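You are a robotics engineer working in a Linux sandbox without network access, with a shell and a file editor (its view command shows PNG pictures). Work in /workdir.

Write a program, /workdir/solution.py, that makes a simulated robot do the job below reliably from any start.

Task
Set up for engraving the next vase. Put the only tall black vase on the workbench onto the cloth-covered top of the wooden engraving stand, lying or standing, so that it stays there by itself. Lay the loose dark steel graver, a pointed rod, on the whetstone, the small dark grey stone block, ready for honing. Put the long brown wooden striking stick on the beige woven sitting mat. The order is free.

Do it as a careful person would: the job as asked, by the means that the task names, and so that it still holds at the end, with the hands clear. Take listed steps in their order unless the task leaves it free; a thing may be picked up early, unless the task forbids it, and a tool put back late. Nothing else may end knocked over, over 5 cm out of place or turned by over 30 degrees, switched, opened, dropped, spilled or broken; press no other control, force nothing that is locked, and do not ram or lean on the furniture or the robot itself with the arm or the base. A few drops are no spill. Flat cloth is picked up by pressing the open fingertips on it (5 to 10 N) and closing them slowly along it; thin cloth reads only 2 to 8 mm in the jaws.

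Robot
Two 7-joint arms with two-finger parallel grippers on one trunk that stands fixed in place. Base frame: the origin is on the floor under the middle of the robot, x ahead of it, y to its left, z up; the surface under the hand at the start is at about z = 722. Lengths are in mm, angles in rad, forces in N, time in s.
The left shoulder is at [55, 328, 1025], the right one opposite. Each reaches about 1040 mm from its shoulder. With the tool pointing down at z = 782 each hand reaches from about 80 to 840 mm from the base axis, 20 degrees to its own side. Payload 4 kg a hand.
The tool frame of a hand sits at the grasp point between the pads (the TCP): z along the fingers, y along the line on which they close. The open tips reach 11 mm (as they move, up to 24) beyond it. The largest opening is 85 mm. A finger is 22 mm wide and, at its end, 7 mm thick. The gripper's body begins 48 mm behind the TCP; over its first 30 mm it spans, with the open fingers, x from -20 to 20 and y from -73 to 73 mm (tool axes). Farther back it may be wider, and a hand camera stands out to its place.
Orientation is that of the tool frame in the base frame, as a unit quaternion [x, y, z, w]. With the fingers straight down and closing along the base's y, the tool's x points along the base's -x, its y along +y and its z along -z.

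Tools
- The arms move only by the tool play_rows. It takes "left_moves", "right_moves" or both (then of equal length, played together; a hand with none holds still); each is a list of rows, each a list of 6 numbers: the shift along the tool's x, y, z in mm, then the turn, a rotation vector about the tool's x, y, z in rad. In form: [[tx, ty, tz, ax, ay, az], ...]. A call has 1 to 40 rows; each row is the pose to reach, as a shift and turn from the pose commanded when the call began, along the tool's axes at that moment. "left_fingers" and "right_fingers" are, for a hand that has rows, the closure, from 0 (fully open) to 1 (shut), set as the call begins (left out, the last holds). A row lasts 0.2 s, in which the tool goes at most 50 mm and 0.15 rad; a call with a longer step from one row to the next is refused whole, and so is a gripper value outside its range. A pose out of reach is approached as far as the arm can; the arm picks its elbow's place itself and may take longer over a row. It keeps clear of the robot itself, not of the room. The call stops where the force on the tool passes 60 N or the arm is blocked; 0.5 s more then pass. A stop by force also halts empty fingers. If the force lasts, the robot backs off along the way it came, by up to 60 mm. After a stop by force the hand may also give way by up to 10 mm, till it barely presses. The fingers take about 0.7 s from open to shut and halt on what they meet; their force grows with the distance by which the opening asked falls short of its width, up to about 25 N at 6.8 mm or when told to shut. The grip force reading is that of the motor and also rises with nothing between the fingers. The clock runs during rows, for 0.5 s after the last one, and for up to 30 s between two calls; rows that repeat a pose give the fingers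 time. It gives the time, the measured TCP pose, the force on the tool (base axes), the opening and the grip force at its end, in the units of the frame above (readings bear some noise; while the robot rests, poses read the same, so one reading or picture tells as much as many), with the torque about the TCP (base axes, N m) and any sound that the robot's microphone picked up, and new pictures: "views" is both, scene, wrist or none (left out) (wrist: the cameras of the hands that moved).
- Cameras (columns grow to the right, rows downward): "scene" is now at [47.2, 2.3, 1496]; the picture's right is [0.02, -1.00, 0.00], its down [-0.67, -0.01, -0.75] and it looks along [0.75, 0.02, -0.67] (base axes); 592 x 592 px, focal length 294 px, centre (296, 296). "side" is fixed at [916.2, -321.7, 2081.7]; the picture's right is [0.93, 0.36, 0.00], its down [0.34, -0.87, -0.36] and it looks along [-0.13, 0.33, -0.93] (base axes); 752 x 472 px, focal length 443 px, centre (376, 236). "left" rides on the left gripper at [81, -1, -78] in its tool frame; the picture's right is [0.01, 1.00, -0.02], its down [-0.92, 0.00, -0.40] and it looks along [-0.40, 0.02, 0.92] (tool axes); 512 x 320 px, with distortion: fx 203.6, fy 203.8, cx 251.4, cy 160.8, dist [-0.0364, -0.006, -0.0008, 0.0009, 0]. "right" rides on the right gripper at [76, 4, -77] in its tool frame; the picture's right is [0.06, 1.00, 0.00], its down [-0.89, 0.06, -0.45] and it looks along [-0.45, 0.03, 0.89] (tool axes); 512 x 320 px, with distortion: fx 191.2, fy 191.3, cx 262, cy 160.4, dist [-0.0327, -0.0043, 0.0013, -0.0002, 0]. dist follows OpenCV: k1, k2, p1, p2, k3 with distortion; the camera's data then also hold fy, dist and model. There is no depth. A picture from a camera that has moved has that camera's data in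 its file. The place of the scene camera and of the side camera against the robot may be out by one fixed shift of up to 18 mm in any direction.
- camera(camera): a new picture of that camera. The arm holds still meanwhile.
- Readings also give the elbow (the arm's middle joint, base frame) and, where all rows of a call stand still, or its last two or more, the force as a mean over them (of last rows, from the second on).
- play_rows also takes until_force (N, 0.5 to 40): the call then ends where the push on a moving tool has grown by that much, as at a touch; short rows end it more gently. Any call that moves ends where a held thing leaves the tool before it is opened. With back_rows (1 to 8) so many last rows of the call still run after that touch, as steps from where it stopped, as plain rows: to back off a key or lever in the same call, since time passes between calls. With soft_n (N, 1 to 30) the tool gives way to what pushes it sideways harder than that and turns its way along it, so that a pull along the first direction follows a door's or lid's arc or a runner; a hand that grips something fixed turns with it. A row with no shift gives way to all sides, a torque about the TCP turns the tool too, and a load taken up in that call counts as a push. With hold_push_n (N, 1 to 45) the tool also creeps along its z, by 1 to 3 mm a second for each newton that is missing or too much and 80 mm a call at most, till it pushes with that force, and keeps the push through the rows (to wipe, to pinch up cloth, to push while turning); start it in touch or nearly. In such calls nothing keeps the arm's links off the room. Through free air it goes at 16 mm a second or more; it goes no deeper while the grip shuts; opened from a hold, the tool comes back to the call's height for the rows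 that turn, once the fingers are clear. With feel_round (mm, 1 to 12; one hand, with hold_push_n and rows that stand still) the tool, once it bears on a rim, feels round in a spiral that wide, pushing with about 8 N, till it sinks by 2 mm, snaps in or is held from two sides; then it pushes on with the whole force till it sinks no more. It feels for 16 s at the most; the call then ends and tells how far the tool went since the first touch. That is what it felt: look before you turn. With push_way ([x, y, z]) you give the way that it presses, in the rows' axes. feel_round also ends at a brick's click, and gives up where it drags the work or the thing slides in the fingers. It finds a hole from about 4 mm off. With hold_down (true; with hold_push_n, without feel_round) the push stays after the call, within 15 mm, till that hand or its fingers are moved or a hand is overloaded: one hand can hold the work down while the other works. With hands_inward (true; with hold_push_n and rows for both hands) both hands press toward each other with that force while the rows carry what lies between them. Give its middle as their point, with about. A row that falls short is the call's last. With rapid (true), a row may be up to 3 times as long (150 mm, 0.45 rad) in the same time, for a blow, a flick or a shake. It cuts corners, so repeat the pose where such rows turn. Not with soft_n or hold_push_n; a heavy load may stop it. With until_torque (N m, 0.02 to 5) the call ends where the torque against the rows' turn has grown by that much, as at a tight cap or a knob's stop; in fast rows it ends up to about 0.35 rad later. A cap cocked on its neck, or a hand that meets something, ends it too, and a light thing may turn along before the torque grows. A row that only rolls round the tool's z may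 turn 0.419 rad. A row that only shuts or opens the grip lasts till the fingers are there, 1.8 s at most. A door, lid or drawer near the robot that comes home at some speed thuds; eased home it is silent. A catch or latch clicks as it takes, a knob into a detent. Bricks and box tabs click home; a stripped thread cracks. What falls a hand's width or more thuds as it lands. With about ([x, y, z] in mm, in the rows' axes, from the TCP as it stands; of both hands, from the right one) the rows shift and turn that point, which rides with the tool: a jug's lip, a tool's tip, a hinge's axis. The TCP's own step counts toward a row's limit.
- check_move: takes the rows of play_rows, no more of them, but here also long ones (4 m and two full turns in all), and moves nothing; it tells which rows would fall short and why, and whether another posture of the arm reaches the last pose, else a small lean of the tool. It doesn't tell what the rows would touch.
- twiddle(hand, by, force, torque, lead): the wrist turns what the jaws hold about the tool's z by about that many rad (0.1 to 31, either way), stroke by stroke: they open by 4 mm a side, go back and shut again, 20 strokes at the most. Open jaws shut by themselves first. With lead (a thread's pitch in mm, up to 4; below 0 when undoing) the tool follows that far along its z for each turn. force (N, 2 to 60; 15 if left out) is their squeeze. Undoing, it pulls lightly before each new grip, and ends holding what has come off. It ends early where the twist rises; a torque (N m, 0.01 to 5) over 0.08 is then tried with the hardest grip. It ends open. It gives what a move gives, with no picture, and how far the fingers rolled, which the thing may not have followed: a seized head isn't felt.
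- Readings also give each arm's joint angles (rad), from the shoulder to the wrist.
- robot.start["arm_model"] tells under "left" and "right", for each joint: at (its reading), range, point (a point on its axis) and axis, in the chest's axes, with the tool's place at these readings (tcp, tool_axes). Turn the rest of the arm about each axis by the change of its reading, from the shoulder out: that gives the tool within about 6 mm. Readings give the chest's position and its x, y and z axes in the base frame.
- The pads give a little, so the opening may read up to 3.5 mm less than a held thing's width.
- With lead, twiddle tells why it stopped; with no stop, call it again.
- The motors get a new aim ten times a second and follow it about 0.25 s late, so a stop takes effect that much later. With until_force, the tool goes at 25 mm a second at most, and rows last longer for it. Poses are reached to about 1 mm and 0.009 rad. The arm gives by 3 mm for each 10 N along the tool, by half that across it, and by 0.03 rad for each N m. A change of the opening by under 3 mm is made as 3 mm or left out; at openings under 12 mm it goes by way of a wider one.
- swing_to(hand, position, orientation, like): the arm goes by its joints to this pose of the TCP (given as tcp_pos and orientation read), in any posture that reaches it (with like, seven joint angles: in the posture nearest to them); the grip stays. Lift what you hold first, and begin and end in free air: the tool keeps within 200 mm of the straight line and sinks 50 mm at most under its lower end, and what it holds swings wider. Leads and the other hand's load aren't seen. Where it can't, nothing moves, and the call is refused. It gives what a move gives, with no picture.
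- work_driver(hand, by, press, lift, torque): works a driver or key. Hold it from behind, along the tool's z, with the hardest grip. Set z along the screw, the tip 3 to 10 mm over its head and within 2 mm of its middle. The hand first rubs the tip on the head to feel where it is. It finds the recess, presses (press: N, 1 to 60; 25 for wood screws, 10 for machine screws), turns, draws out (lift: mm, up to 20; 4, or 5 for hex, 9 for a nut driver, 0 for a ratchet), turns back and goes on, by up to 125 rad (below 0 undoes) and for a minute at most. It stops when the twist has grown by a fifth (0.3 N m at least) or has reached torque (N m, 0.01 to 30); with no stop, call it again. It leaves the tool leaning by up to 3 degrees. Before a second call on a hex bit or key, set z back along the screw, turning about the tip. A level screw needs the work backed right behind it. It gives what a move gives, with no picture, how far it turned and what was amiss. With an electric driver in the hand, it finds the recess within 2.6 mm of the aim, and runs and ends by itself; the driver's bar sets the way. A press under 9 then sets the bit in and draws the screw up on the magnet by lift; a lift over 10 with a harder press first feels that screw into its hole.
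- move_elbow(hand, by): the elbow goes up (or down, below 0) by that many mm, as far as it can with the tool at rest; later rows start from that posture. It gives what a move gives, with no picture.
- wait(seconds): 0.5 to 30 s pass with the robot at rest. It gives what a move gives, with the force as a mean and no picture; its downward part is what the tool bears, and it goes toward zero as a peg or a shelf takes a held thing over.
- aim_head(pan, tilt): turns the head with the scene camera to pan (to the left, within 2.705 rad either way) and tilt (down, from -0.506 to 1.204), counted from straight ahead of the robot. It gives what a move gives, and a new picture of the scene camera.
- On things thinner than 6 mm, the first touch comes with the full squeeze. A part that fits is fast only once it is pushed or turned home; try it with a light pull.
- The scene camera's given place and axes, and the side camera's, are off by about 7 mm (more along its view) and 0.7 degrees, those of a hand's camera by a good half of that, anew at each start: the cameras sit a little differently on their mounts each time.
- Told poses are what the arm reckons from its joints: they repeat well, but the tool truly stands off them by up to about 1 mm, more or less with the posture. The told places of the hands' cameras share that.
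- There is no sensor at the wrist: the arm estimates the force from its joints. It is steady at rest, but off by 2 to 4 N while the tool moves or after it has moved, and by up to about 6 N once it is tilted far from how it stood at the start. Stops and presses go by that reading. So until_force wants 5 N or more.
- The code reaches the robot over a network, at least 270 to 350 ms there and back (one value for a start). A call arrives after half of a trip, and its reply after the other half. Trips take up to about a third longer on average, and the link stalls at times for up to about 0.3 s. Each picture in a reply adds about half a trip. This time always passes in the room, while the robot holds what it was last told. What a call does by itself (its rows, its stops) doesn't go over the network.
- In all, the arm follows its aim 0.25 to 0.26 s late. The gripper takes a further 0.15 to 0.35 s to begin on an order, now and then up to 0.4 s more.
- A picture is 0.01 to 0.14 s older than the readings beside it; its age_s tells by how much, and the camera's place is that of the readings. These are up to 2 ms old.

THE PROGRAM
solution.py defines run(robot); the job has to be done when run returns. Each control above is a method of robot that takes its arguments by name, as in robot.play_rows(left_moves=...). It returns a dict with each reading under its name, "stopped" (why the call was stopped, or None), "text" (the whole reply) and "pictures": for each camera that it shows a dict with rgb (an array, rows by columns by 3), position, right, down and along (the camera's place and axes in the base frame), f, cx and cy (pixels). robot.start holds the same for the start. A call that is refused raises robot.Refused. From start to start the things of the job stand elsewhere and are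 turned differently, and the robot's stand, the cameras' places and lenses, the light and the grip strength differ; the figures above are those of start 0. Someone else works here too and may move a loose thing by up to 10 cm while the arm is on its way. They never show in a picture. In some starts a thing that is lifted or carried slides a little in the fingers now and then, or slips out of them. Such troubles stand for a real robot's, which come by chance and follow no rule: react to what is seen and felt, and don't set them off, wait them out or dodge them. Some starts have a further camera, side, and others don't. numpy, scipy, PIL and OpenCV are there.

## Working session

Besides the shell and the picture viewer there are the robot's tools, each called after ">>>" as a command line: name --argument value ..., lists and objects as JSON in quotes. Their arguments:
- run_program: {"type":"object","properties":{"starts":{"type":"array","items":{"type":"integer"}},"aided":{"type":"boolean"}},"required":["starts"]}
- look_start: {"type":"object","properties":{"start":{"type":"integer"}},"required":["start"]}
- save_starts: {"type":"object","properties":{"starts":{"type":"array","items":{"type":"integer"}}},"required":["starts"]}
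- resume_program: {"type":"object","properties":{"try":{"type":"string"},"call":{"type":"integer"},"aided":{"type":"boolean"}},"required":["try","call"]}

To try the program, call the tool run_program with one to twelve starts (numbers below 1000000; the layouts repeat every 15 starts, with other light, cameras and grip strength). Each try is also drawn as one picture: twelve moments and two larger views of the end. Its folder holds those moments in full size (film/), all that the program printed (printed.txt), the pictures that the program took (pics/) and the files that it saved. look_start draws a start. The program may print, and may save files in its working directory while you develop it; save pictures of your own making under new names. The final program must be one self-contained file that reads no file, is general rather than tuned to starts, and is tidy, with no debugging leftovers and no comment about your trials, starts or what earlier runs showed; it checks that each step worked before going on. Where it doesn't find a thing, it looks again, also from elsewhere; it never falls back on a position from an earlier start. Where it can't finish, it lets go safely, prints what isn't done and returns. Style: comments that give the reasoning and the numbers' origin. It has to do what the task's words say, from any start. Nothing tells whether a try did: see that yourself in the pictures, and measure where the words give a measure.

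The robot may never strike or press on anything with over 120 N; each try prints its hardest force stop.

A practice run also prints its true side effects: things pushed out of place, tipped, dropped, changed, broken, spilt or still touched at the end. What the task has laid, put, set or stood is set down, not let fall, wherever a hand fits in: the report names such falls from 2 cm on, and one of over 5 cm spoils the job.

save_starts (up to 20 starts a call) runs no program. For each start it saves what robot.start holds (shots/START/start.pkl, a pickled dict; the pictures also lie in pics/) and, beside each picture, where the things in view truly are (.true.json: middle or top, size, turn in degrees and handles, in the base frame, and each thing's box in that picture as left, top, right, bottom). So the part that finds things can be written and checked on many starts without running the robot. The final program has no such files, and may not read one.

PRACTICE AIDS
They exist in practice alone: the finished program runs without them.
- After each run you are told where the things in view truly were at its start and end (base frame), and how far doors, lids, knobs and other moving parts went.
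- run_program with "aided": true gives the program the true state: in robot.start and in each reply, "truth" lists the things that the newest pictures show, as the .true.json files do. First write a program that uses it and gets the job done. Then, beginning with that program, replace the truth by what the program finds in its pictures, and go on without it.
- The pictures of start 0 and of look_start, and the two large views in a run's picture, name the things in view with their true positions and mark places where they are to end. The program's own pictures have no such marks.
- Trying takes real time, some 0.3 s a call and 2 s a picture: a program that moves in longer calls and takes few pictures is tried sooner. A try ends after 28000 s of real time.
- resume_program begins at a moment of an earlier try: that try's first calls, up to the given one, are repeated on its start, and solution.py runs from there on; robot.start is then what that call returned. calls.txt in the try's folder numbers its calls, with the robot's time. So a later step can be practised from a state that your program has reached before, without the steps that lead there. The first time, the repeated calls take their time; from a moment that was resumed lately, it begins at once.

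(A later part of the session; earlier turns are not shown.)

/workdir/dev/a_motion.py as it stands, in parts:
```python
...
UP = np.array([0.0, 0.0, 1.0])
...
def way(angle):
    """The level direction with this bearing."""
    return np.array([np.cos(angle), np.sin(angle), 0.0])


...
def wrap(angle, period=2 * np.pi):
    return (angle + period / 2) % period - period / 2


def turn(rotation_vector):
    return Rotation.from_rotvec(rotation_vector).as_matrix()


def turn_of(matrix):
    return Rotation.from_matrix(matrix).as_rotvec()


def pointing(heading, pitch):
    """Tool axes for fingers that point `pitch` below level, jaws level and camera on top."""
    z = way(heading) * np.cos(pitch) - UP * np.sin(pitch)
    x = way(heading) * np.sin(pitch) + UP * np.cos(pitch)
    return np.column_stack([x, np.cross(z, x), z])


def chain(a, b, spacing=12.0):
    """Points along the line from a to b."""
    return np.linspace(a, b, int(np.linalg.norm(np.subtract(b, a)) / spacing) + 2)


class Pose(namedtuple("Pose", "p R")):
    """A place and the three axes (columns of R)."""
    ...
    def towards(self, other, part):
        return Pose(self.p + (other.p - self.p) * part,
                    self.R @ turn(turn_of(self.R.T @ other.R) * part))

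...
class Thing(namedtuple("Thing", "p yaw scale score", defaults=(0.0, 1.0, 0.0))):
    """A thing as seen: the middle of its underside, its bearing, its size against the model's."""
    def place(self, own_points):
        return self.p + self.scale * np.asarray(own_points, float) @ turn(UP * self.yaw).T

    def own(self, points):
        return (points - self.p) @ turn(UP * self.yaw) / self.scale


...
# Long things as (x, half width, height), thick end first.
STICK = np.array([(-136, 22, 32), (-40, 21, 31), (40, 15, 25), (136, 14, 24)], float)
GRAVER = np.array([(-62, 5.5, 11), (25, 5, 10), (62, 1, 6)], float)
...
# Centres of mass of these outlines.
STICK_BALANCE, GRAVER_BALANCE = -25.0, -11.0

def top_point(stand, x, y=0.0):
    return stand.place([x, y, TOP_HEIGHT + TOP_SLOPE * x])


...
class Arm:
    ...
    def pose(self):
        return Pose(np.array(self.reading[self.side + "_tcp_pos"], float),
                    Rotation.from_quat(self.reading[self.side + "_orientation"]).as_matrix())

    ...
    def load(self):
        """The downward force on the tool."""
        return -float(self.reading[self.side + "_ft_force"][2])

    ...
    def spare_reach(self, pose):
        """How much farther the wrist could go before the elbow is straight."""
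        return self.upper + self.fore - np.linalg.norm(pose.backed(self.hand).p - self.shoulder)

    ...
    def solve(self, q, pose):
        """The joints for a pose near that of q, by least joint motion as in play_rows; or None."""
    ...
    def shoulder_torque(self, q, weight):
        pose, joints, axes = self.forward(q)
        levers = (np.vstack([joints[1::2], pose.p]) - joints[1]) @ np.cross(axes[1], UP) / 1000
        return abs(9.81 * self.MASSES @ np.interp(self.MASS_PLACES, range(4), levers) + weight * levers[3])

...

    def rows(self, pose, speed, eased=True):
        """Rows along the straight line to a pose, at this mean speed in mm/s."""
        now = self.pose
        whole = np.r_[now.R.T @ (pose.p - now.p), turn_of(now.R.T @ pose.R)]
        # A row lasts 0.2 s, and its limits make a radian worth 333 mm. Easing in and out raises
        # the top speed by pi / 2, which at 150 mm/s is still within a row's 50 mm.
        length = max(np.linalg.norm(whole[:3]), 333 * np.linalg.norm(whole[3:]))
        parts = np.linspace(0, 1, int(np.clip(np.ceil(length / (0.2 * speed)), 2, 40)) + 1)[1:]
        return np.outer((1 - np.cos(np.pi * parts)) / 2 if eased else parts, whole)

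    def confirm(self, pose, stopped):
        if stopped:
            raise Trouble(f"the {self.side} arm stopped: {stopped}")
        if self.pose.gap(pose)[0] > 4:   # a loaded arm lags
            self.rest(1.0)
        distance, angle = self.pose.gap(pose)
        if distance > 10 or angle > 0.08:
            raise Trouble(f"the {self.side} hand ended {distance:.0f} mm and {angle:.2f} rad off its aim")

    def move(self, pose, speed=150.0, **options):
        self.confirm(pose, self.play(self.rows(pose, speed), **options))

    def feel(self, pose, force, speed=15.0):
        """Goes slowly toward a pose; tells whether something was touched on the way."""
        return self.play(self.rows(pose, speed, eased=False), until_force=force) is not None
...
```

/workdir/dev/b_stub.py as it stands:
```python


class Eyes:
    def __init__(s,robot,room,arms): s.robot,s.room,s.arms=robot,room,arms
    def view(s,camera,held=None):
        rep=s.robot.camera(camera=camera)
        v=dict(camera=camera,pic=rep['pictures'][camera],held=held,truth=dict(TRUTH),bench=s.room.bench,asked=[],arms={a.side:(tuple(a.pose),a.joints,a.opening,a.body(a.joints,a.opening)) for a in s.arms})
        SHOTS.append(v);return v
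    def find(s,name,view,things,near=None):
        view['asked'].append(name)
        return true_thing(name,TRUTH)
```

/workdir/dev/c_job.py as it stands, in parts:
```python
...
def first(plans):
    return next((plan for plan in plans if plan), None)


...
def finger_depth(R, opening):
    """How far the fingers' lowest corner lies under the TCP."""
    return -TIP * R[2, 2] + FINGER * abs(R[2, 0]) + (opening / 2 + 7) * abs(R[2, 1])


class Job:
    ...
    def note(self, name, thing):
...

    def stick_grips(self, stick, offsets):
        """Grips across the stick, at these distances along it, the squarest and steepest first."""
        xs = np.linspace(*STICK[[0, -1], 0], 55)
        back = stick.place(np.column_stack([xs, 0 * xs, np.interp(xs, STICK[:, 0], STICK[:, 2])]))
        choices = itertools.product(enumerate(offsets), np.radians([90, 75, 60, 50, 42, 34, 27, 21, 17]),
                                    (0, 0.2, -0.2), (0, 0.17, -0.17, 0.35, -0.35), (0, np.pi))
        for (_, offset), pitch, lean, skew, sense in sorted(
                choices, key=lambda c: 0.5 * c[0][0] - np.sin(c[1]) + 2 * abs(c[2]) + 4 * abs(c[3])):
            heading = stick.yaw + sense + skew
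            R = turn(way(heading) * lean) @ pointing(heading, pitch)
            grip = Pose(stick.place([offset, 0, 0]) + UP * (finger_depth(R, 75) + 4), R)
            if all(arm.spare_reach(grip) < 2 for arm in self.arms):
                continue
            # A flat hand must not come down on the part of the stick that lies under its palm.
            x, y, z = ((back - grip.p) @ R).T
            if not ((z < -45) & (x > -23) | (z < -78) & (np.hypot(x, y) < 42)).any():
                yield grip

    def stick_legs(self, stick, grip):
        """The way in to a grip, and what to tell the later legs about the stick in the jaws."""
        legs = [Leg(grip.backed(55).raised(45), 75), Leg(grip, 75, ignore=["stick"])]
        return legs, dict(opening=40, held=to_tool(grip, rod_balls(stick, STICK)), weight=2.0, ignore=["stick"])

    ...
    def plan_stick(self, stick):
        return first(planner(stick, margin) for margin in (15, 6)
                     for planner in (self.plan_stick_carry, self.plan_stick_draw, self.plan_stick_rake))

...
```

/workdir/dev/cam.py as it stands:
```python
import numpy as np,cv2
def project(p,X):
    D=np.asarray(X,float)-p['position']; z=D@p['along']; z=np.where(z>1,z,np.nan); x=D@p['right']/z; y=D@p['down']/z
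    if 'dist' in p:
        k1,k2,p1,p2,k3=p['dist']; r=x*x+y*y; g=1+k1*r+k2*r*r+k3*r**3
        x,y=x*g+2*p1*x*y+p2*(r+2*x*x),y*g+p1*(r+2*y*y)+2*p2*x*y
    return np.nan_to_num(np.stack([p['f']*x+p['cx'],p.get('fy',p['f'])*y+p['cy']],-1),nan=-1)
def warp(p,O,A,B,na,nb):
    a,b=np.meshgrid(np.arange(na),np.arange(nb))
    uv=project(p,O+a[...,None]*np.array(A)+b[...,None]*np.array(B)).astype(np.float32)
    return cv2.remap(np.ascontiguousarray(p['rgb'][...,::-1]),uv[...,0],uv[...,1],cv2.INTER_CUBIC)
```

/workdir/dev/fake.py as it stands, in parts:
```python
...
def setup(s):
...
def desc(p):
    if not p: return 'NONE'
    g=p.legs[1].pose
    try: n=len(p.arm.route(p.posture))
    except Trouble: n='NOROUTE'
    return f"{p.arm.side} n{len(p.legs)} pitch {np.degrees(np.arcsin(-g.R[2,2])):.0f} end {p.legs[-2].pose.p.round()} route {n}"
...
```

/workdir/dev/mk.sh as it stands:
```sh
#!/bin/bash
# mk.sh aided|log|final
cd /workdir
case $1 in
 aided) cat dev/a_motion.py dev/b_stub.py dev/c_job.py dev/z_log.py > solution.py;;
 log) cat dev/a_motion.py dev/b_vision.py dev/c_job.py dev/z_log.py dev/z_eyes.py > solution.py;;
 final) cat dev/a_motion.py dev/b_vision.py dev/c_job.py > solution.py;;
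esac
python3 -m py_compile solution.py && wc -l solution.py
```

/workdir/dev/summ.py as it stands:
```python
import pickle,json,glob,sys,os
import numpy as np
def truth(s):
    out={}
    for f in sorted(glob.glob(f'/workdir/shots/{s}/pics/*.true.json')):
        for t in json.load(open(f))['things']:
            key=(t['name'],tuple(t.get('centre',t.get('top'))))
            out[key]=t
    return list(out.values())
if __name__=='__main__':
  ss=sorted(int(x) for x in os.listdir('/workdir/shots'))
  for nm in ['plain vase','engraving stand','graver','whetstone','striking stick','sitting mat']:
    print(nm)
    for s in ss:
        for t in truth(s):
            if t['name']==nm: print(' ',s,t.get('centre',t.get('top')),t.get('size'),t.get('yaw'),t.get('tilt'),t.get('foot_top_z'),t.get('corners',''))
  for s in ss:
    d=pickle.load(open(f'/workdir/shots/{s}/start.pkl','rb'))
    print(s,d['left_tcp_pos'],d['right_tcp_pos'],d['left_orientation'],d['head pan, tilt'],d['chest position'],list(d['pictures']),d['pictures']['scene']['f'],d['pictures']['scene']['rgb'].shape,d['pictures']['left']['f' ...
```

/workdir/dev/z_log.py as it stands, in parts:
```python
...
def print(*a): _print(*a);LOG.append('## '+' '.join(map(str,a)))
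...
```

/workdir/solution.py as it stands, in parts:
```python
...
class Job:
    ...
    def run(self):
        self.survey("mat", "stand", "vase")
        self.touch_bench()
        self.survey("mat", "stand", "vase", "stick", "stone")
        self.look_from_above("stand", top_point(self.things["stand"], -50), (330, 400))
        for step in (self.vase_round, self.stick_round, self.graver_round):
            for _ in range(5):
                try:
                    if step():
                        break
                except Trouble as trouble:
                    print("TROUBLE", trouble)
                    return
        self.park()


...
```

```bash
cd /workdir; cut -c1-230 runs/007_start1/log.txt; tail -12 runs/007_start5/log.txt | cut -c1-260; tail -12 runs/007_start0/log.txt | cut -c1-260
```

```text
1 t=8.8 swing_to right {} p=[199.0, -640.6, 1155.0] F=[0.3, -0.2, -1.1] w=85.0 q=[-1.035, 0.058, 0.129, 1.45, -0.009, 1.63, 0.012]  
2 t=17.4 swing_to left {} p=[198.9, 640.0, 1154.4] F=[1.1, 0.4, 1.6] w=85.0 q=[-1.203, 0.063, -0.049, 1.447, 0.0, 1.632, 0.003]  
3 camera {'camera': 'scene'}
4 t=21.4 swing_to left {} p=[483.2, 484.1, 1167.9] F=[-0.4, 1.0, 0.9] w=85.0 q=[-0.571, 0.213, -0.265, 1.251, 0.035, 1.506, -0.105]  
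5 t=24.8 swing_to left {} p=[563.2, 97.7, 1190.2] F=[-0.3, -0.4, 0.8] w=85.0 q=[0.127, 0.353, -0.386, 1.059, 0.044, 1.381, -0.192]  
6 t=27.2 swing_to left {} p=[587.3, 14.8, 845.9] F=[-0.4, 0.8, 1.8] w=85.0 q=[0.532, 0.901, -0.007, 1.101, 0.005, 1.145, 0.0]  
7 t=29.1 play_rows left {'left_fingers': 1.0} p=[587.6, 15.2, 845.9] F=[-0.4, 1.0, 2.1] w=0.0 q=[0.532, 0.901, -0.009, 1.101, 0.005, 1.143, 0.0]  
8 t=30.5 play_rows left {} p=[587.4, 14.3, 776.3] F=[0.6, 0.0, 0.5] w=0.0 q=[0.536, 0.986, -0.007, 1.162, 0.01, 0.991, -0.005]  
9 t=33.4 play_rows left {'until_force': 6} p=[588.3, 13.9, 754.4] F=[-0.4, -0.3, 1.7] w=0.0 q=[0.536, 1.019, -0.007, 1.166, 0.01, 0.953, -0.007] stopped in row 10 (left hand): the force on the tool changed by as much as was asked;
10 t=36.5 play_rows left {} p=[587.0, 14.6, 845.7] F=[0.2, 0.3, 0.4] w=0.0 q=[0.534, 0.897, -0.01, 1.11, 0.012, 1.133, -0.007]  
11 t=39.1 swing_to left {} p=[563.0, 95.1, 1188.7] F=[-1.2, 0.2, -0.3] w=0.0 q=[0.168, 0.347, -0.332, 1.068, 0.028, 1.372, -0.175]  
12 t=41.9 swing_to left {} p=[482.8, 483.8, 1167.4] F=[-1.1, 0.6, 0.8] w=0.0 q=[-0.454, 0.199, -0.11, 1.264, -0.003, 1.497, -0.072]  
13 t=44.8 swing_to left {} p=[199.0, 640.3, 1154.9] F=[0.4, 0.5, 1.1] w=0.0 q=[-1.089, 0.059, 0.073, 1.449, -0.007, 1.632, 0.012]  
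14 camera {'camera': 'scene'}
15 t=48.2 swing_to left {} p=[540.1, 575.7, 1170.6] F=[0.5, 1.2, -0.1] w=0.0 q=[-0.457, 0.244, 0.019, 1.258, 0.003, 1.227, 0.0]  
16 t=51.1 swing_to left {} p=[760.3, 188.4, 1219.7] F=[-1.0, 0.0, -0.2] w=0.0 q=[0.197, 0.426, 0.0, 1.073, -0.002, 0.819, 0.0]  
17 t=53.1 play_rows left {'left_fingers': 0.0} p=[760.3, 188.8, 1219.5] F=[-0.7, -0.2, -0.3] w=84.7 q=[0.195, 0.426, 0.0, 1.075, -0.002, 0.817, 0.002]  
18 camera {'camera': 'left'}
19 t=57.3 swing_to left {} p=[540.1, 576.4, 1170.2] F=[0.1, -1.1, 1.5] w=85.0 q=[-0.461, 0.244, 0.019, 1.262, -0.005, 1.223, 0.003]  
20 t=60.0 swing_to left {} p=[198.9, 639.6, 1154.8] F=[0.5, 1.1, 1.8] w=85.0 q=[-1.066, 0.058, 0.096, 1.45, -0.007, 1.632, 0.014]  
21 camera {'camera': 'scene'}
22 t=66.3 swing_to right {} p=[619.1, -585.0, 954.9] F=[0.6, -1.3, 0.9] w=85.0 q=[-0.927, 0.532, -0.52, 1.829, -0.068, 0.164, 0.478]  
23 t=71.5 swing_to right {} p=[697.0, -377.7, 1078.4] F=[2.7, -1.7, 0.3] w=85.0 q=[-0.806, 0.955, -1.121, 2.217, -0.099, -1.302, 0.86]  
24 camera {'camera': 'right'}
25 t=73.7 play_rows right {} p=[698.2, -379.1, 1079.7] F=[2.1, -1.7, 0.2] w=85.0 q=[-0.812, 0.955, -1.124, 2.213, -0.099, -1.295, 0.855]  
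26 camera {'camera': 'right'}
27 t=80.0 play_rows right {'until_force': 8} p=[821.2, -387.1, 1078.2] F=[1.6, -0.6, 1.1] w=85.0 q=[-0.691, 1.051, -1.063, 1.803, -0.086, -1.023, 0.915]  
28 t=82.4 play_rows right {'right_fingers': 1.0} p=[821.4, -387.5, 1079.3] F=[1.1, -0.7, 0.7] w=44.4 q=[-0.691, 1.049, -1.063, 1.803, -0.089, -1.021, 0.915]  
29 t=84.0 play_rows right {} p=[822.2, -387.0, 1092.7] F=[2.6, -2.1, -8.2] w=44.4 q=[-0.693, 1.023, -1.072, 1.792, -0.112, -0.998, 0.908]  
   truth plain vase [829.0, -386.0, 945.0] yaw -59.0 tilt 0
30 wait {'seconds': 0.5}
## weight 8.6 44.4
31 t=86.9 play_rows right {} p=[821.4, -388.3, 1141.7] F=[2.4, -1.6, -7.8] w=44.4 q=[-0.714, 0.927, -1.105, 1.763, -0.201, -0.915, 0.935]  
   truth plain vase [829.0, -388.0, 994.0] yaw -59.0 tilt 0
32 t=91.1 play_rows right {} p=[679.2, -90.8, 1141.3] F=[0.3, -0.2, -7.8] w=44.4 q=[-0.414, 0.841, -1.232, 2.087, -0.248, -1.101, 0.916]  
   truth plain vase [684.0, -88.0, 993.0] yaw -34.0 tilt 0
33 t=92.5 play_rows right {} p=[677.4, -92.0, 1110.7] F=[0.2, -1.2, -7.2] w=44.4 q=[-0.394, 0.923, -1.201, 2.122, -0.171, -1.176, 0.918]  
   truth plain vase [683.0, -89.0, 963.0] yaw -33.0 tilt 0
34 t=96.0 play_rows right {'until_force': 9} p=[678.7, -91.5, 1080.9] F=[2.2, 0.6, -3.2] w=44.4 q=[-0.361, 0.991, -1.138, 2.14, -0.091, -1.246, 0.901] stopped in row 13 (right hand): the force on the tool changed by as much as was
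   truth plain vase [685.0, -89.0, 933.0] yaw -33.0 tilt 0
35 t=97.9 play_rows right {'right_fingers': 0.3952941176470588} p=[679.0, -91.8, 1081.7] F=[2.4, -0.4, 0.7] w=51.4 q=[-0.361, 0.991, -1.136, 2.138, -0.087, -1.246, 0.899]  
36 t=99.4 play_rows right {'right_fingers': 0.0} p=[679.0, -91.8, 1081.4] F=[2.6, -0.3, 0.8] w=85.0 q=[-0.361, 0.991, -1.136, 2.138, -0.087, -1.246, 0.899]  
37 t=102.1 play_rows right {} p=[579.4, -129.1, 1080.5] F=[1.0, -0.6, -0.2] w=85.0 q=[-0.405, 0.92, -1.183, 2.471, -0.141, -1.513, 0.848]  
38 t=105.2 swing_to right {} p=[687.8, -315.8, 1053.4] F=[2.1, -0.2, 0.5] w=85.0 q=[-0.696, 0.618, -0.897, 2.169, -0.166, -0.78, 0.604]  
39 t=108.4 swing_to right {} p=[642.3, -593.1, 1115.4] F=[2.1, -1.1, 0.5] w=85.0 q=[-0.99, 0.314, -0.614, 1.871, -0.232, -0.056, 0.401]  
40 t=111.8 swing_to right {} p=[455.6, -680.9, 1089.6] F=[-0.6, -1.7, 1.1] w=85.0 q=[-1.089, 0.188, -0.323, 1.662, -0.12, 0.784, 0.209]  
41 t=115.3 swing_to right {} p=[198.5, -640.2, 1154.6] F=[-0.8, -1.0, -0.6] w=85.0 q=[-1.216, 0.063, -0.07, 1.447, 0.007, 1.63, 0.0]  
42 camera {'camera': 'scene'}
43 t=121.5 swing_to left {} p=[674.6, 512.5, 1214.5] F=[-0.3, -1.3, -1.1] w=85.0 q=[-0.173, 0.141, 0.127, 1.772, -0.068, 0.063, -0.073]  
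44 t=126.7 swing_to left {} p=[577.8, -16.2, 1080.7] F=[-1.4, 0.6, -2.6] w=85.0 q=[0.564, 0.559, -0.031, 2.29, -0.003, -1.278, 0.019]  
45 camera {'camera': 'left'}
46 t=128.6 play_rows left {} p=[576.9, -16.2, 1081.1] F=[-0.8, 1.0, -2.3] w=85.0 q=[0.564, 0.557, -0.031, 2.293, -0.005, -1.279, 0.021]  
47 camera {'camera': 'left'}
48 t=135.8 play_rows left {'until_force': 8} p=[680.0, -85.2, 1081.1] F=[-1.6, -0.4, -3.2] w=85.0 q=[0.579, 0.696, -0.003, 1.887, 0.014, -1.014, -0.003]  
49 t=138.1 play_rows left {'left_fingers': 1.0} p=[680.0, -85.0, 1081.3] F=[-1.6, -0.5, -3.0] w=44.1 q=[0.581, 0.696, -0.003, 1.887, 0.012, -1.014, -0.003]  
50 t=140.4 play_rows left {} p=[680.9, -84.7, 1095.5] F=[-0.9, -0.5, -11.5] w=44.1 q=[0.578, 0.665, -0.005, 1.876, 0.016, -0.969, -0.003]  
   truth plain vase [686.0, -88.0, 947.0] yaw -33.0 tilt 0
51 wait {'seconds': 0.5}
## weight 8.8 44.1
52 t=146.6 play_rows left {} p=[682.1, -86.2, 1469.9] F=[-1.2, 0.6, -10.1] w=44.1 q=[0.6, 0.307, 0.019, 1.131, -0.03, 0.127, 0.024]  
   truth plain vase [688.0, -90.0, 1322.0] yaw -33.0 tilt 1
53 t=152.0 play_rows left {} p=[894.2, 205.8, 1468.5] F=[-0.7, -1.6, -11.5] w=43.0 q=[0.162, 0.567, 0.033, 0.799, -0.072, 0.12, 0.065]  
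   truth plain vase [908.0, 206.0, 1325.0] yaw -8.0 tilt 4
54 t=153.4 play_rows left {} p=[894.4, 204.7, 1440.9] F=[-0.1, -0.8, -10.6] w=43.0 q=[0.162, 0.557, 0.023, 0.92, -0.073, -0.002, 0.066]  
   truth plain vase [910.0, 203.0, 1297.0] yaw -8.0 tilt 5
55 t=157.5 play_rows left {'until_force': 9} p=[894.4, 204.1, 1406.3] F=[-0.5, -0.4, -6.0] w=43.0 q=[0.136, 0.555, -0.023, 1.042, -0.049, -0.131, 0.072] stopped in row 16 (left hand): the force on the tool changed by as much as wa
   truth plain vase [911.0, 204.0, 1263.0] yaw -8.0 tilt 5
56 t=160.2 play_rows left {'left_fingers': 0.4117647058823529} p=[896.2, 204.3, 1403.5] F=[0.0, -1.2, -2.1] w=50.4 q=[0.136, 0.56, -0.023, 1.038, -0.049, -0.129, 0.07]  
57 t=161.8 play_rows left {'left_fingers': 0.0} p=[895.9, 204.0, 1404.3] F=[0.4, -1.6, -2.2] w=85.0 q=[0.136, 0.56, -0.023, 1.037, -0.049, -0.126, 0.07]  
58 t=164.5 play_rows left {} p=[791.9, 220.7, 1399.1] F=[0.3, -1.0, -2.2] w=85.0 q=[0.103, 0.3, -0.058, 1.461, -0.033, -0.29, 0.058]  
59 t=168.3 swing_to left {} p=[605.5, 622.4, 1210.6] F=[-0.1, -0.1, 0.2] w=85.0 q=[-0.504, 0.178, -0.002, 1.463, -0.03, 0.66, 0.045]  
60 t=172.1 swing_to left {} p=[198.8, 640.3, 1154.9] F=[1.0, 1.0, 1.3] w=85.0 q=[-1.044, 0.056, 0.12, 1.454, -0.009, 1.628, 0.017]  
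61 camera {'camera': 'scene'}
62 camera {'camera': 'scene'}
63 t=176.8 swing_to right {} p=[586.1, -592.6, 1010.0] F=[-0.7, -1.6, 0.3] w=85.0 q=[-0.492, 0.421, -0.033, 1.525, 0.009, 0.782, -0.007]  
64 t=180.3 swing_to right {} p=[779.3, -166.8, 884.3] F=[1.3, 0.1, 0.4] w=85.0 q=[0.222, 0.778, 0.002, 1.606, 0.028, -0.063, -0.026]  
65 camera {'camera': 'right'}
66 t=186.4 swing_to right {} p=[907.9, -92.3, 846.1] F=[0.8, -0.9, 0.4] w=85.0 q=[0.463, 1.272, 0.003, 0.618, 0.866, 0.78, -1.55]  
67 t=187.8 play_rows right {'right_fingers': 0.11764705882352944} p=[907.9, -92.6, 845.8] F=[0.5, -0.9, 0.4] w=75.2 q=[0.463, 1.274, 0.003, 0.618, 0.866, 0.78, -1.55]  
68 camera {'camera': 'right'}
69 t=189.8 play_rows right {} p=[908.0, -92.6, 845.9] F=[1.0, -0.9, 0.6] w=75.2 q=[0.463, 1.274, 0.003, 0.618, 0.866, 0.78, -1.55]  
70 camera {'camera': 'right'}
## stick plan right 7
71 t=195.0 play_rows right {'until_force': 8} p=[947.6, -105.6, 764.6] F=[0.5, -0.3, 0.3] w=75.2 q=[0.419, 1.585, -0.042, 0.15, 0.791, 0.862, -1.363]  
72 t=197.1 play_rows right {'right_fingers': 1.0} p=[947.8, -105.1, 764.9] F=[0.0, -1.2, 2.9] w=50.4 q=[0.417, 1.574, -0.038, 0.176, 0.794, 0.846, -1.374]  
   truth striking stick [967.0, -120.0, 744.0] yaw 134.0 tilt 1
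73 t=199.1 play_rows right {} p=[937.4, -110.5, 781.8] F=[1.9, -1.3, -1.8] w=50.4 q=[0.415, 1.513, -0.042, 0.236, 0.77, 0.887, -1.33] stopped in row 3 (right hand): the arm was blocked; the commanded pose is now the measured one 
   truth striking stick [956.0, -125.0, 760.0] yaw 134.0 tilt 4
## TROUBLE the right arm stopped: stopped in row 3 (right hand): the arm was blocked; the commanded pose is now the measured one
## cpu 2
41 t=116.3 swing_to right {} p=[835.4, -420.6, 879.6] F=[-2.0, -3.0, 1.3] w=85.3 q=[-0.122, 0.86, -0.005, 1.435, 0.047, 0.028, -0.044]  
42 camera {'camera': 'right'}
43 t=121.1 swing_to right {} p=[999.3, -439.0, 825.7] F=[-2.1, -1.9, 0.2] w=85.3 q=[-0.044, 1.314, 0.031, 0.822, -1.1, -0.201, 0.747]  
44 t=122.5 play_rows right {'right_fingers': 0.11764705882352944} p=[999.2, -439.1, 825.7] F=[-2.2, -1.8, 0.1] w=75.3 q=[-0.044, 1.314, 0.031, 0.822, -1.1, -0.201, 0.747]  
45 camera {'camera': 'right'}
46 t=124.4 play_rows right {} p=[999.8, -439.5, 825.6] F=[-0.9, -0.3, 0.8] w=75.3 q=[-0.049, 1.316, 0.023, 0.819, -1.086, -0.201, 0.737]  
47 camera {'camera': 'right'}
## stick plan right 7
48 t=129.2 play_rows right {'until_force': 8} p=[1042.4, -452.2, 767.2] F=[-1.3, -1.2, -0.9] w=75.3 q=[-0.106, 1.627, -0.33, 0.274, -1.861, -0.284, 1.881] stopped in row 17 (right hand): the force on the tool changed by as much as was asked; the commanded pose
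   truth striking stick [1026.0, -444.0, 740.0] yaw -21.0 tilt 0
## TROUBLE the hand met something on its way in
## cpu 1
70 t=208.2 play_rows left {'left_fingers': 0.11764705882352944} p=[927.9, -0.2, 824.6] F=[-5.0, 1.5, -2.4] w=75.1 q=[0.473, 1.292, 0.019, 0.881, -1.243, -0.325, 1.267]  
71 camera {'camera': 'left'}
72 t=210.2 play_rows left {} p=[928.5, -0.1, 824.8] F=[-3.9, 0.3, -0.1] w=75.1 q=[0.48, 1.297, 0.026, 0.874, -1.253, -0.335, 1.272]  
73 camera {'camera': 'left'}
## stick plan left 7
74 t=215.1 play_rows left {'until_force': 8} p=[976.7, -5.8, 754.8] F=[-2.8, 1.0, -1.0] w=75.1 q=[0.417, 1.606, -0.18, 0.361, -1.662, -0.354, 1.916]  
75 t=217.5 play_rows left {'left_fingers': 1.0} p=[977.0, -7.1, 759.9] F=[-6.6, 2.3, 2.0] w=44.0 q=[0.414, 1.593, -0.176, 0.377, -1.653, -0.342, 1.902]  
   truth striking stick [1023.0, -16.0, 740.0] yaw 165.0 tilt 0
76 t=220.0 play_rows left {} p=[966.8, -0.3, 765.9] F=[-3.0, 0.7, -4.1] w=41.4 q=[0.398, 1.531, -0.229, 0.468, -1.667, -0.38, 1.972] stopped in row 3 (left hand): the arm was blocked; the commanded pose is now the measured one 
   truth striking stick [1014.0, -7.0, 744.0] yaw 168.0 tilt 5
## TROUBLE the left arm stopped: stopped in row 3 (left hand): the arm was blocked; the commanded pose is now the measured one
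## cpu 7
```

View /workdir/runs/007_start1/film.png

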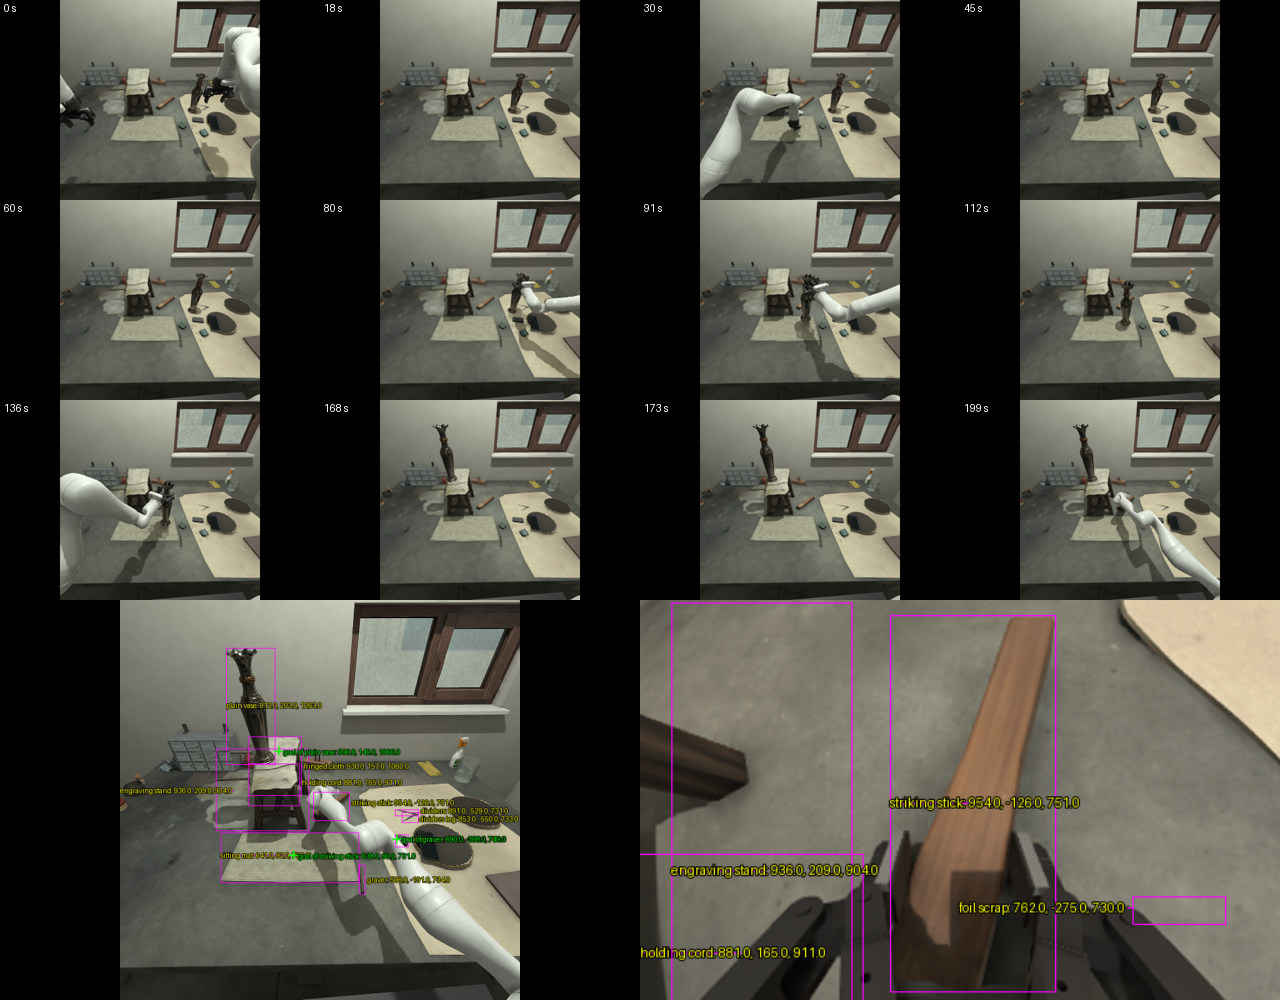

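```bash
cd /workdir && cat > dev/v1.py <<'EOF'
import sys,pickle,numpy as np,cv2
sys.path.insert(0,'/workdir/dev')
from cam import *
rows=[]
for r in ('007_start1','007_start5','007_start0'):
    S=pickle.load(open(f'/workdir/runs/{r}/shots.pkl','rb'))
    ims=[]
    for v in S:
        if 'stick' in v['asked'] and v['camera']!='scene':
            ims.append(v['pic']['rgb'][...,::-1]);t=v['truth']['striking stick']
    print(r,t,v['bench'])
    rows.append(np.hstack(ims[:2]))
cv2.imwrite('/workdir/pics/a.png',cv2.resize(np.vstack(rows),None,fx=1.3,fy=1.3))
EOF
python3 dev/v1.py
```

```text
007_start1 {'name': 'striking stick', 'centre': [964.0, -125.0, 743.0], 'size': [276.0, 45.0, 30.0], 'yaw': 131.0, 'tilt': 0, 'foot_top_z': [728.0, 758.0]} 727.4
007_start5 {'name': 'striking stick', 'centre': [1023.0, -443.0, 740.0], 'size': [279.0, 45.0, 33.0], 'yaw': -21.0, 'tilt': 0, 'foot_top_z': [723.0, 756.0]} 722.3
007_start0 {'name': 'striking stick', 'centre': [1013.0, -28.0, 740.0], 'size': [256.0, 42.0, 34.0], 'yaw': 148.0, 'tilt': 0, 'foot_top_z': [722.0, 757.0]} 721.2
```

View /workdir/pics/a.png

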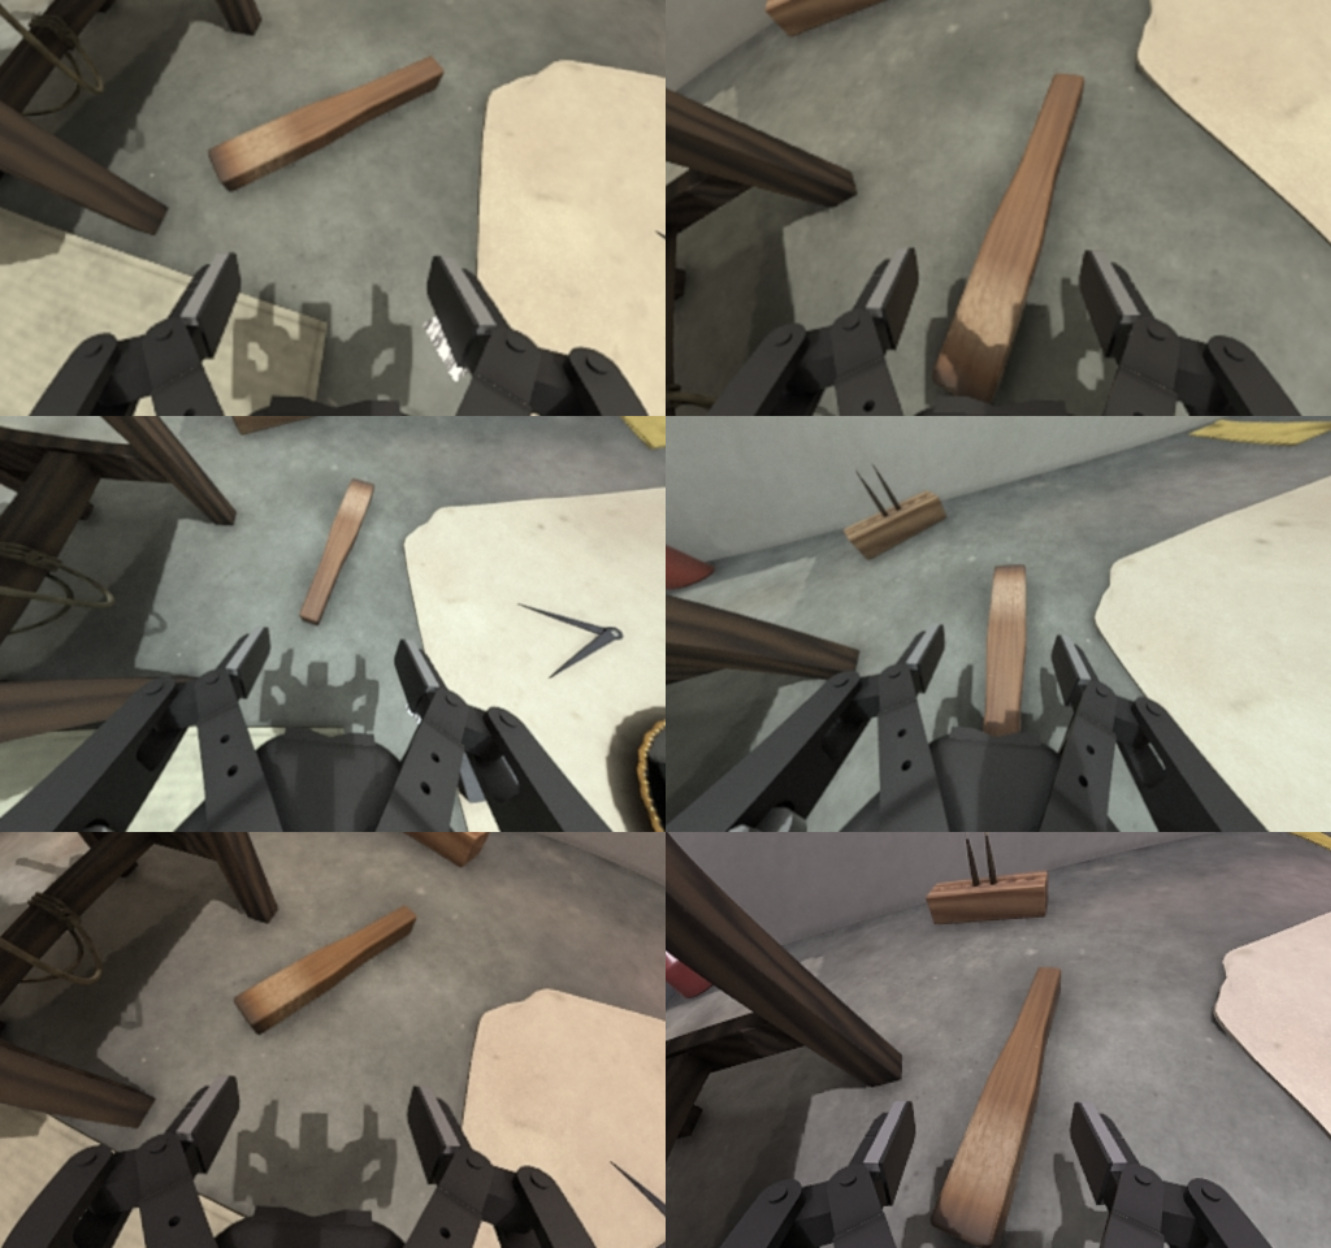

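```bash
cd /workdir && cat > dev/v1.py <<'EOF'
import sys,pickle,numpy as np,cv2
sys.path.insert(0,'/workdir/dev')
from cam import *
rows=[]
for r in ('007_start1','007_start5','007_start0'):
    S=pickle.load(open(f'/workdir/runs/{r}/shots.pkl','rb'))
    V=[v for v in S if 'stick' in v['asked'] and v['camera']!='scene']
    t=V[0]['truth']['striking stick'];c=np.array(t['centre']);y=np.radians(t['yaw'])+np.pi
    A=np.array([np.cos(y),np.sin(y),0]);B=np.array([np.sin(y),-np.cos(y),0]);k=4
    top=np.r_[c[:2],t['foot_top_z'][1]]
    im=warp(V[1]['pic'],top-160*A-35*B,A/k,B/k,320*k,70*k)
    for d in(-20,-10,0,10,20): cv2.line(im,(0,(35+d)*k),(30,(35+d)*k),(0,255,0),1);cv2.line(im,(1250,(35+d)*k),(1280,(35+d)*k),(0,255,0),1)
    for d in range(-140,141,20): cv2.line(im,((160+d)*k,0),((160+d)*k,15),(0,255,0),1)
    rows.append(im)
    if r!='007_start5':
        p=V[0]['pic'];sg=np.sign((p['position']-c)@B)
        im=warp(p,np.r_[c[:2],t['foot_top_z'][0]+45]-160*A+sg*B*15,A/k,np.array([0,0,-1/k]),320*k,55*k)
        for d in(0,10,20,30): cv2.line(im,(1200,(45-d)*k),(1280,(45-d)*k),(0,255,0),1)
        rows.append(im)
cv2.imwrite('/workdir/pics/a.png',np.vstack(rows))
EOF
python3 dev/v1.py
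```

```text
(no output)
```

View /workdir/pics/a.png

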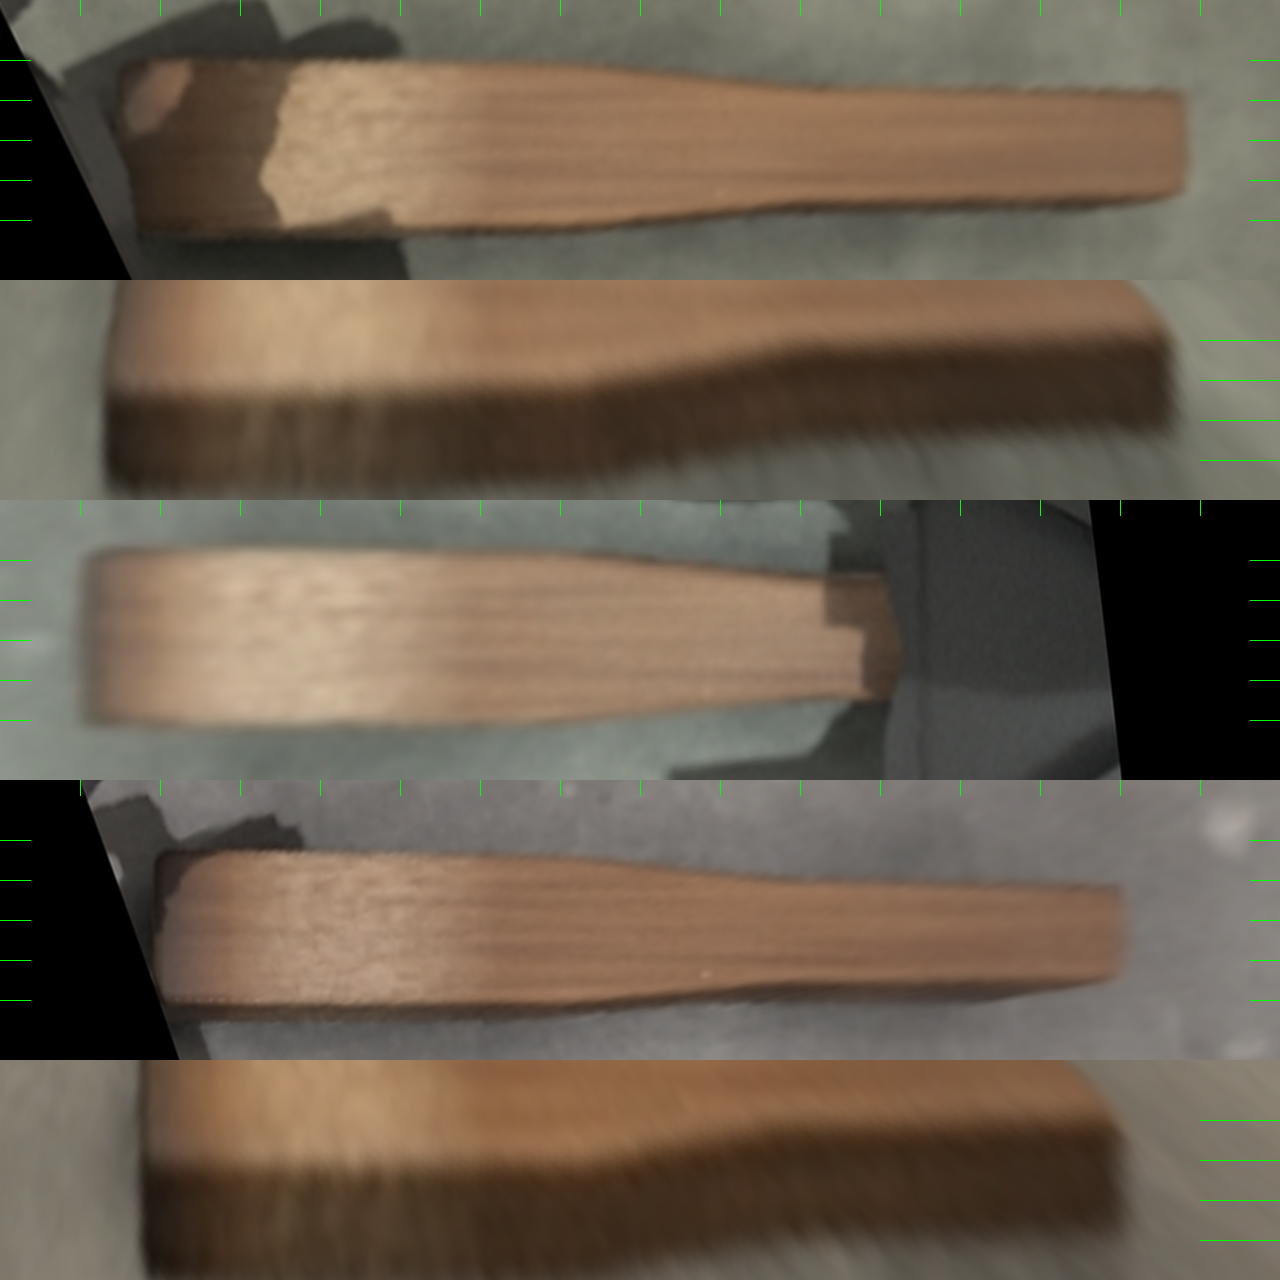

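```bash
cd /workdir && python3 - <<'EOF'
p='dev/a_motion.py';s=open(p).read()
s=s.replace('STICK = np.array([(-136, 22, 32), (-40, 21, 31), (40, 15, 25), (136, 14, 24)], float)','STICK = np.array([(-136, 22, 32), (-20, 21.5, 32), (35, 15, 32), (136, 13.5, 32)], float)')
s=s.replace('STICK_BALANCE, GRAVER_BALANCE = -25.0, -11.0','STICK_BALANCE, GRAVER_BALANCE = -14.0, -11.0')
old=s[s.index('    def rows(self'):s.index('    def confirm')]
new='''    def rows(self, pose, speed, eased=True):
        """Rows along the straight line to a pose, at this mean speed in mm/s if the joints allow."""
        now, q = self.pose, self.joints
        whole = np.r_[now.R.T @ (pose.p - now.p), turn_of(now.R.T @ pose.R)]
        # A row's limits make a radian worth 333 mm.
        length = max(np.linalg.norm(whole[:3]), 333 * np.linalg.norm(whole[3:]), 0.1)
        parts = np.linspace(0, 1, int(length / 6) + 2)
        times = [0.0]
        for part in parts[1:]:
            after = self.solve(q, now.towards(pose, part))
            after = q if after is None else after
            # Near full stretch a small step takes a large turn of the shoulder, which then has
            # little torque to spare for it: the less it has, the slower it is asked to turn.
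            rate = np.clip(0.025 * (self.SHOULDER_LIMIT + 1 - self.shoulder_torque(after, max(self.load, 0))), 0.06, 0.5)
            times.append(times[-1] + max(length * parts[1] / speed, np.abs(after - q).max() / 0.5,
                                         abs(after[1] - q[1]) / rate))
            q = after
        # A row lasts 0.2 s. Easing in and out raises the top speed by pi / 2, which at 150 mm/s
        # is still within a row's 50 mm.
        clock = np.linspace(0, 1, int(np.clip(np.ceil(times[-1] / 0.2), 2, 40)) + 1)[1:]
        clock = (1 - np.cos(np.pi * clock)) / 2 if eased else clock
        return np.outer(np.interp(clock * times[-1], times, parts), whole)

'''
s=s.replace(old,new)
open(p,'w').write(s)
p='dev/c_job.py';s=open(p).read()
old=s[s.index('    def stick_grips'):s.index('    def stick_legs')]
new='''    def stick_grips(self, stick, offsets):
        """Grips across the stick, at these distances along it, the squarest and steepest first."""
        back = stick.place(chain((STICK[0, 0], 0, 0), (STICK[-1, 0], 0, 0), 4)) + UP * 1.1 * STICK[0, 2]
        choices = itertools.product(enumerate(offsets), np.radians([90, 75, 60, 50, 42, 36, 31, 26, 21, 17]),
                                    (0, 0.12, -0.12), (0, 0.12, -0.12), (0, np.pi))
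        for (_, offset), pitch, lean, skew, sense in sorted(
                choices, key=lambda c: 0.3 * c[0][0] - np.sin(c[1]) + 3 * abs(c[2]) + 4 * abs(c[3])):
            heading = stick.yaw + sense + skew
            R = turn(way(heading) * lean) @ pointing(heading, pitch)
            grip = Pose(stick.place([offset, 0, 0]) + UP * (finger_depth(R, 75) + 5), R)
            if all(arm.spare_reach(grip) < 4 for arm in self.arms):
                continue
            # A flat hand must not come down on the part of the stick that lies under its palm.
            x, y, z = ((back - grip.p) @ R).T
            if not ((z < -46) & (x > -21) | (z < -78) & (np.hypot(x, y) < 40)).any():
                yield grip

'''
s=s.replace(old,new)
open(p,'w').write(s)
EOF
cat > dev/t4.py <<'EOF'
exec(open('/workdir/dev/fake.py').read().split("if __name__")[0])
for s in range(15):
    J=setup(s);J.note('vase',Thing(top_point(J.things['stand'],-65,50)))
    for i in range(3):
        st=J.things['stick'];t=time.time();p=J.plan_stick(st)
        if not p: print(s,'NONE');break
        g=p.legs[1].pose
        print(s,st.p.round(),round(np.degrees(wrap(st.yaw))),desc(p),'own',st.own(g.p).round(),'spare %.0f'%p.arm.spare_reach(g),'lean %.2f skew %.2f'%(g.R[2,1],g.R[:,1]@way(st.yaw)),'%.1fs'%(time.time()-t))
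        if len(p.legs)!=6: break
        e=p.legs[-2].pose;sp=e.R@g.R.T
        J.note('stick',Thing(e.p+sp@(st.p-g.p),st.yaw+turn_of(sp)[2],st.scale))
EOF
python3 dev/t4.py
```

```text
0 [1013.  -28.  722.] -32 right n5 pitch 42 end [811.  -9. 776.] route 1 own [-111.   19.   74.] spare 15 lean 0.00 skew 0.82 0.3s
1 [ 964. -125.  728.] -49 right n5 pitch 50 end [784. -73. 786.] route 1 own [-108.   22.   72.] spare 33 lean 0.00 skew 0.93 0.2s
2 [1032.  -83.  713.] -26 left n6 pitch 36 end [775. -17. 746.] route 2 own [-88.   0.  34.] spare 9 lean -0.12 skew -0.00 3.0s
2 [852. -54. 713.] -26 right n7 pitch 60 end [585. 172. 747.] route 1 own [-14.   0.  32.] spare 6 lean 0.00 skew 0.00 0.1s
3 [1010.  -87.  727.] 52 right n7 pitch 36 end [616.  87. 763.] route 1 own [-54.   0.  31.] spare 7 lean 0.12 skew -0.12 0.2s
4 [1120.  -55.  710.] -134 right n5 pitch 24 end [ 909. -175.  763.] route 1 own [119.   8.  65.] spare 11 lean -0.00 skew 0.58 0.2s
5 [1023. -443.  723.] 159 right n7 pitch 36 end [ 629. -183.  754.] route 1 own [ 6.  0. 27.] spare 5 lean 0.00 skew 0.00 0.1s
6 [1117.   19.  712.] -162 right n6 pitch 31 end [767. -97. 739.] route 1 own [132.  -0.  26.] spare 11 lean 0.00 skew 0.00 0.2s
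6 [896. -54. 712.] -162 right n7 pitch 50 end [630. 222. 745.] route 1 own [-14.   0.  30.] spare 38 lean 0.00 skew 0.00 0.1s
7 [977. -16. 727.] -138 right n7 pitch 31 end [639. 213. 762.] route 1 own [ 6.  0. 31.] spare 10 lean 0.12 skew -0.00 0.1s
8 [1019.  108.  721.] -24 left n7 pitch 36 end [621. 289. 757.] route 2 own [-14.  -0.  33.] spare 10 lean -0.12 skew 0.12 1.3s
9 [1030.  284.  729.] 158 left n5 pitch 20 end [973. 296. 779.] route 2 own [-32. -22.  66.] spare 7 lean 0.00 skew -0.34 2.0s
10 [1037.  116.  714.] 42 right n6 pitch 21 end [766.  -8. 738.] route 1 own [-110.   -0.   25.] spare 4 lean 0.00 skew -0.00 0.2s
10 [860.  35. 714.] 25 right n7 pitch 60 end [596. 265. 748.] route 1 own [-14.   0.  33.] spare 23 lean 0.00 skew -0.00 0.1s
11 [1018.  -96.  721.] 114 right n5 pitch 35 end [855. -48. 774.] route 1 own [106.  -4.  72.] spare 9 lean 0.00 skew -1.00 0.2s
12 [1028. -405.  713.] -130 right n5 pitch 50 end [ 833. -477.  773.] route 1 own [108.  12.  70.] spare 14 lean 0.00 skew 0.87 0.2s
13 [905.  91. 727.] -173 left n7 pitch 50 end [606. 253. 759.] route 2 own [-14.   0.  32.] spare 24 lean 0.00 skew 0.00 1.0s
14 [1085. -165.  726.] 104 right n5 pitch 16 end [ 906. -101.  776.] route 1 own [105.  24.  63.] spare 7 lean 0.00 skew -1.00 0.2s
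```

```bash
cd /workdir && dev/mk.sh aided && sed -i 's/for step in (self.vase_round, self.stick_round, self.graver_round):/for step in (self.graver_round, self.stick_round):/; s/^        self.look_from_above("stand".*$//' solution.py
```

```text
991 solution.py
```

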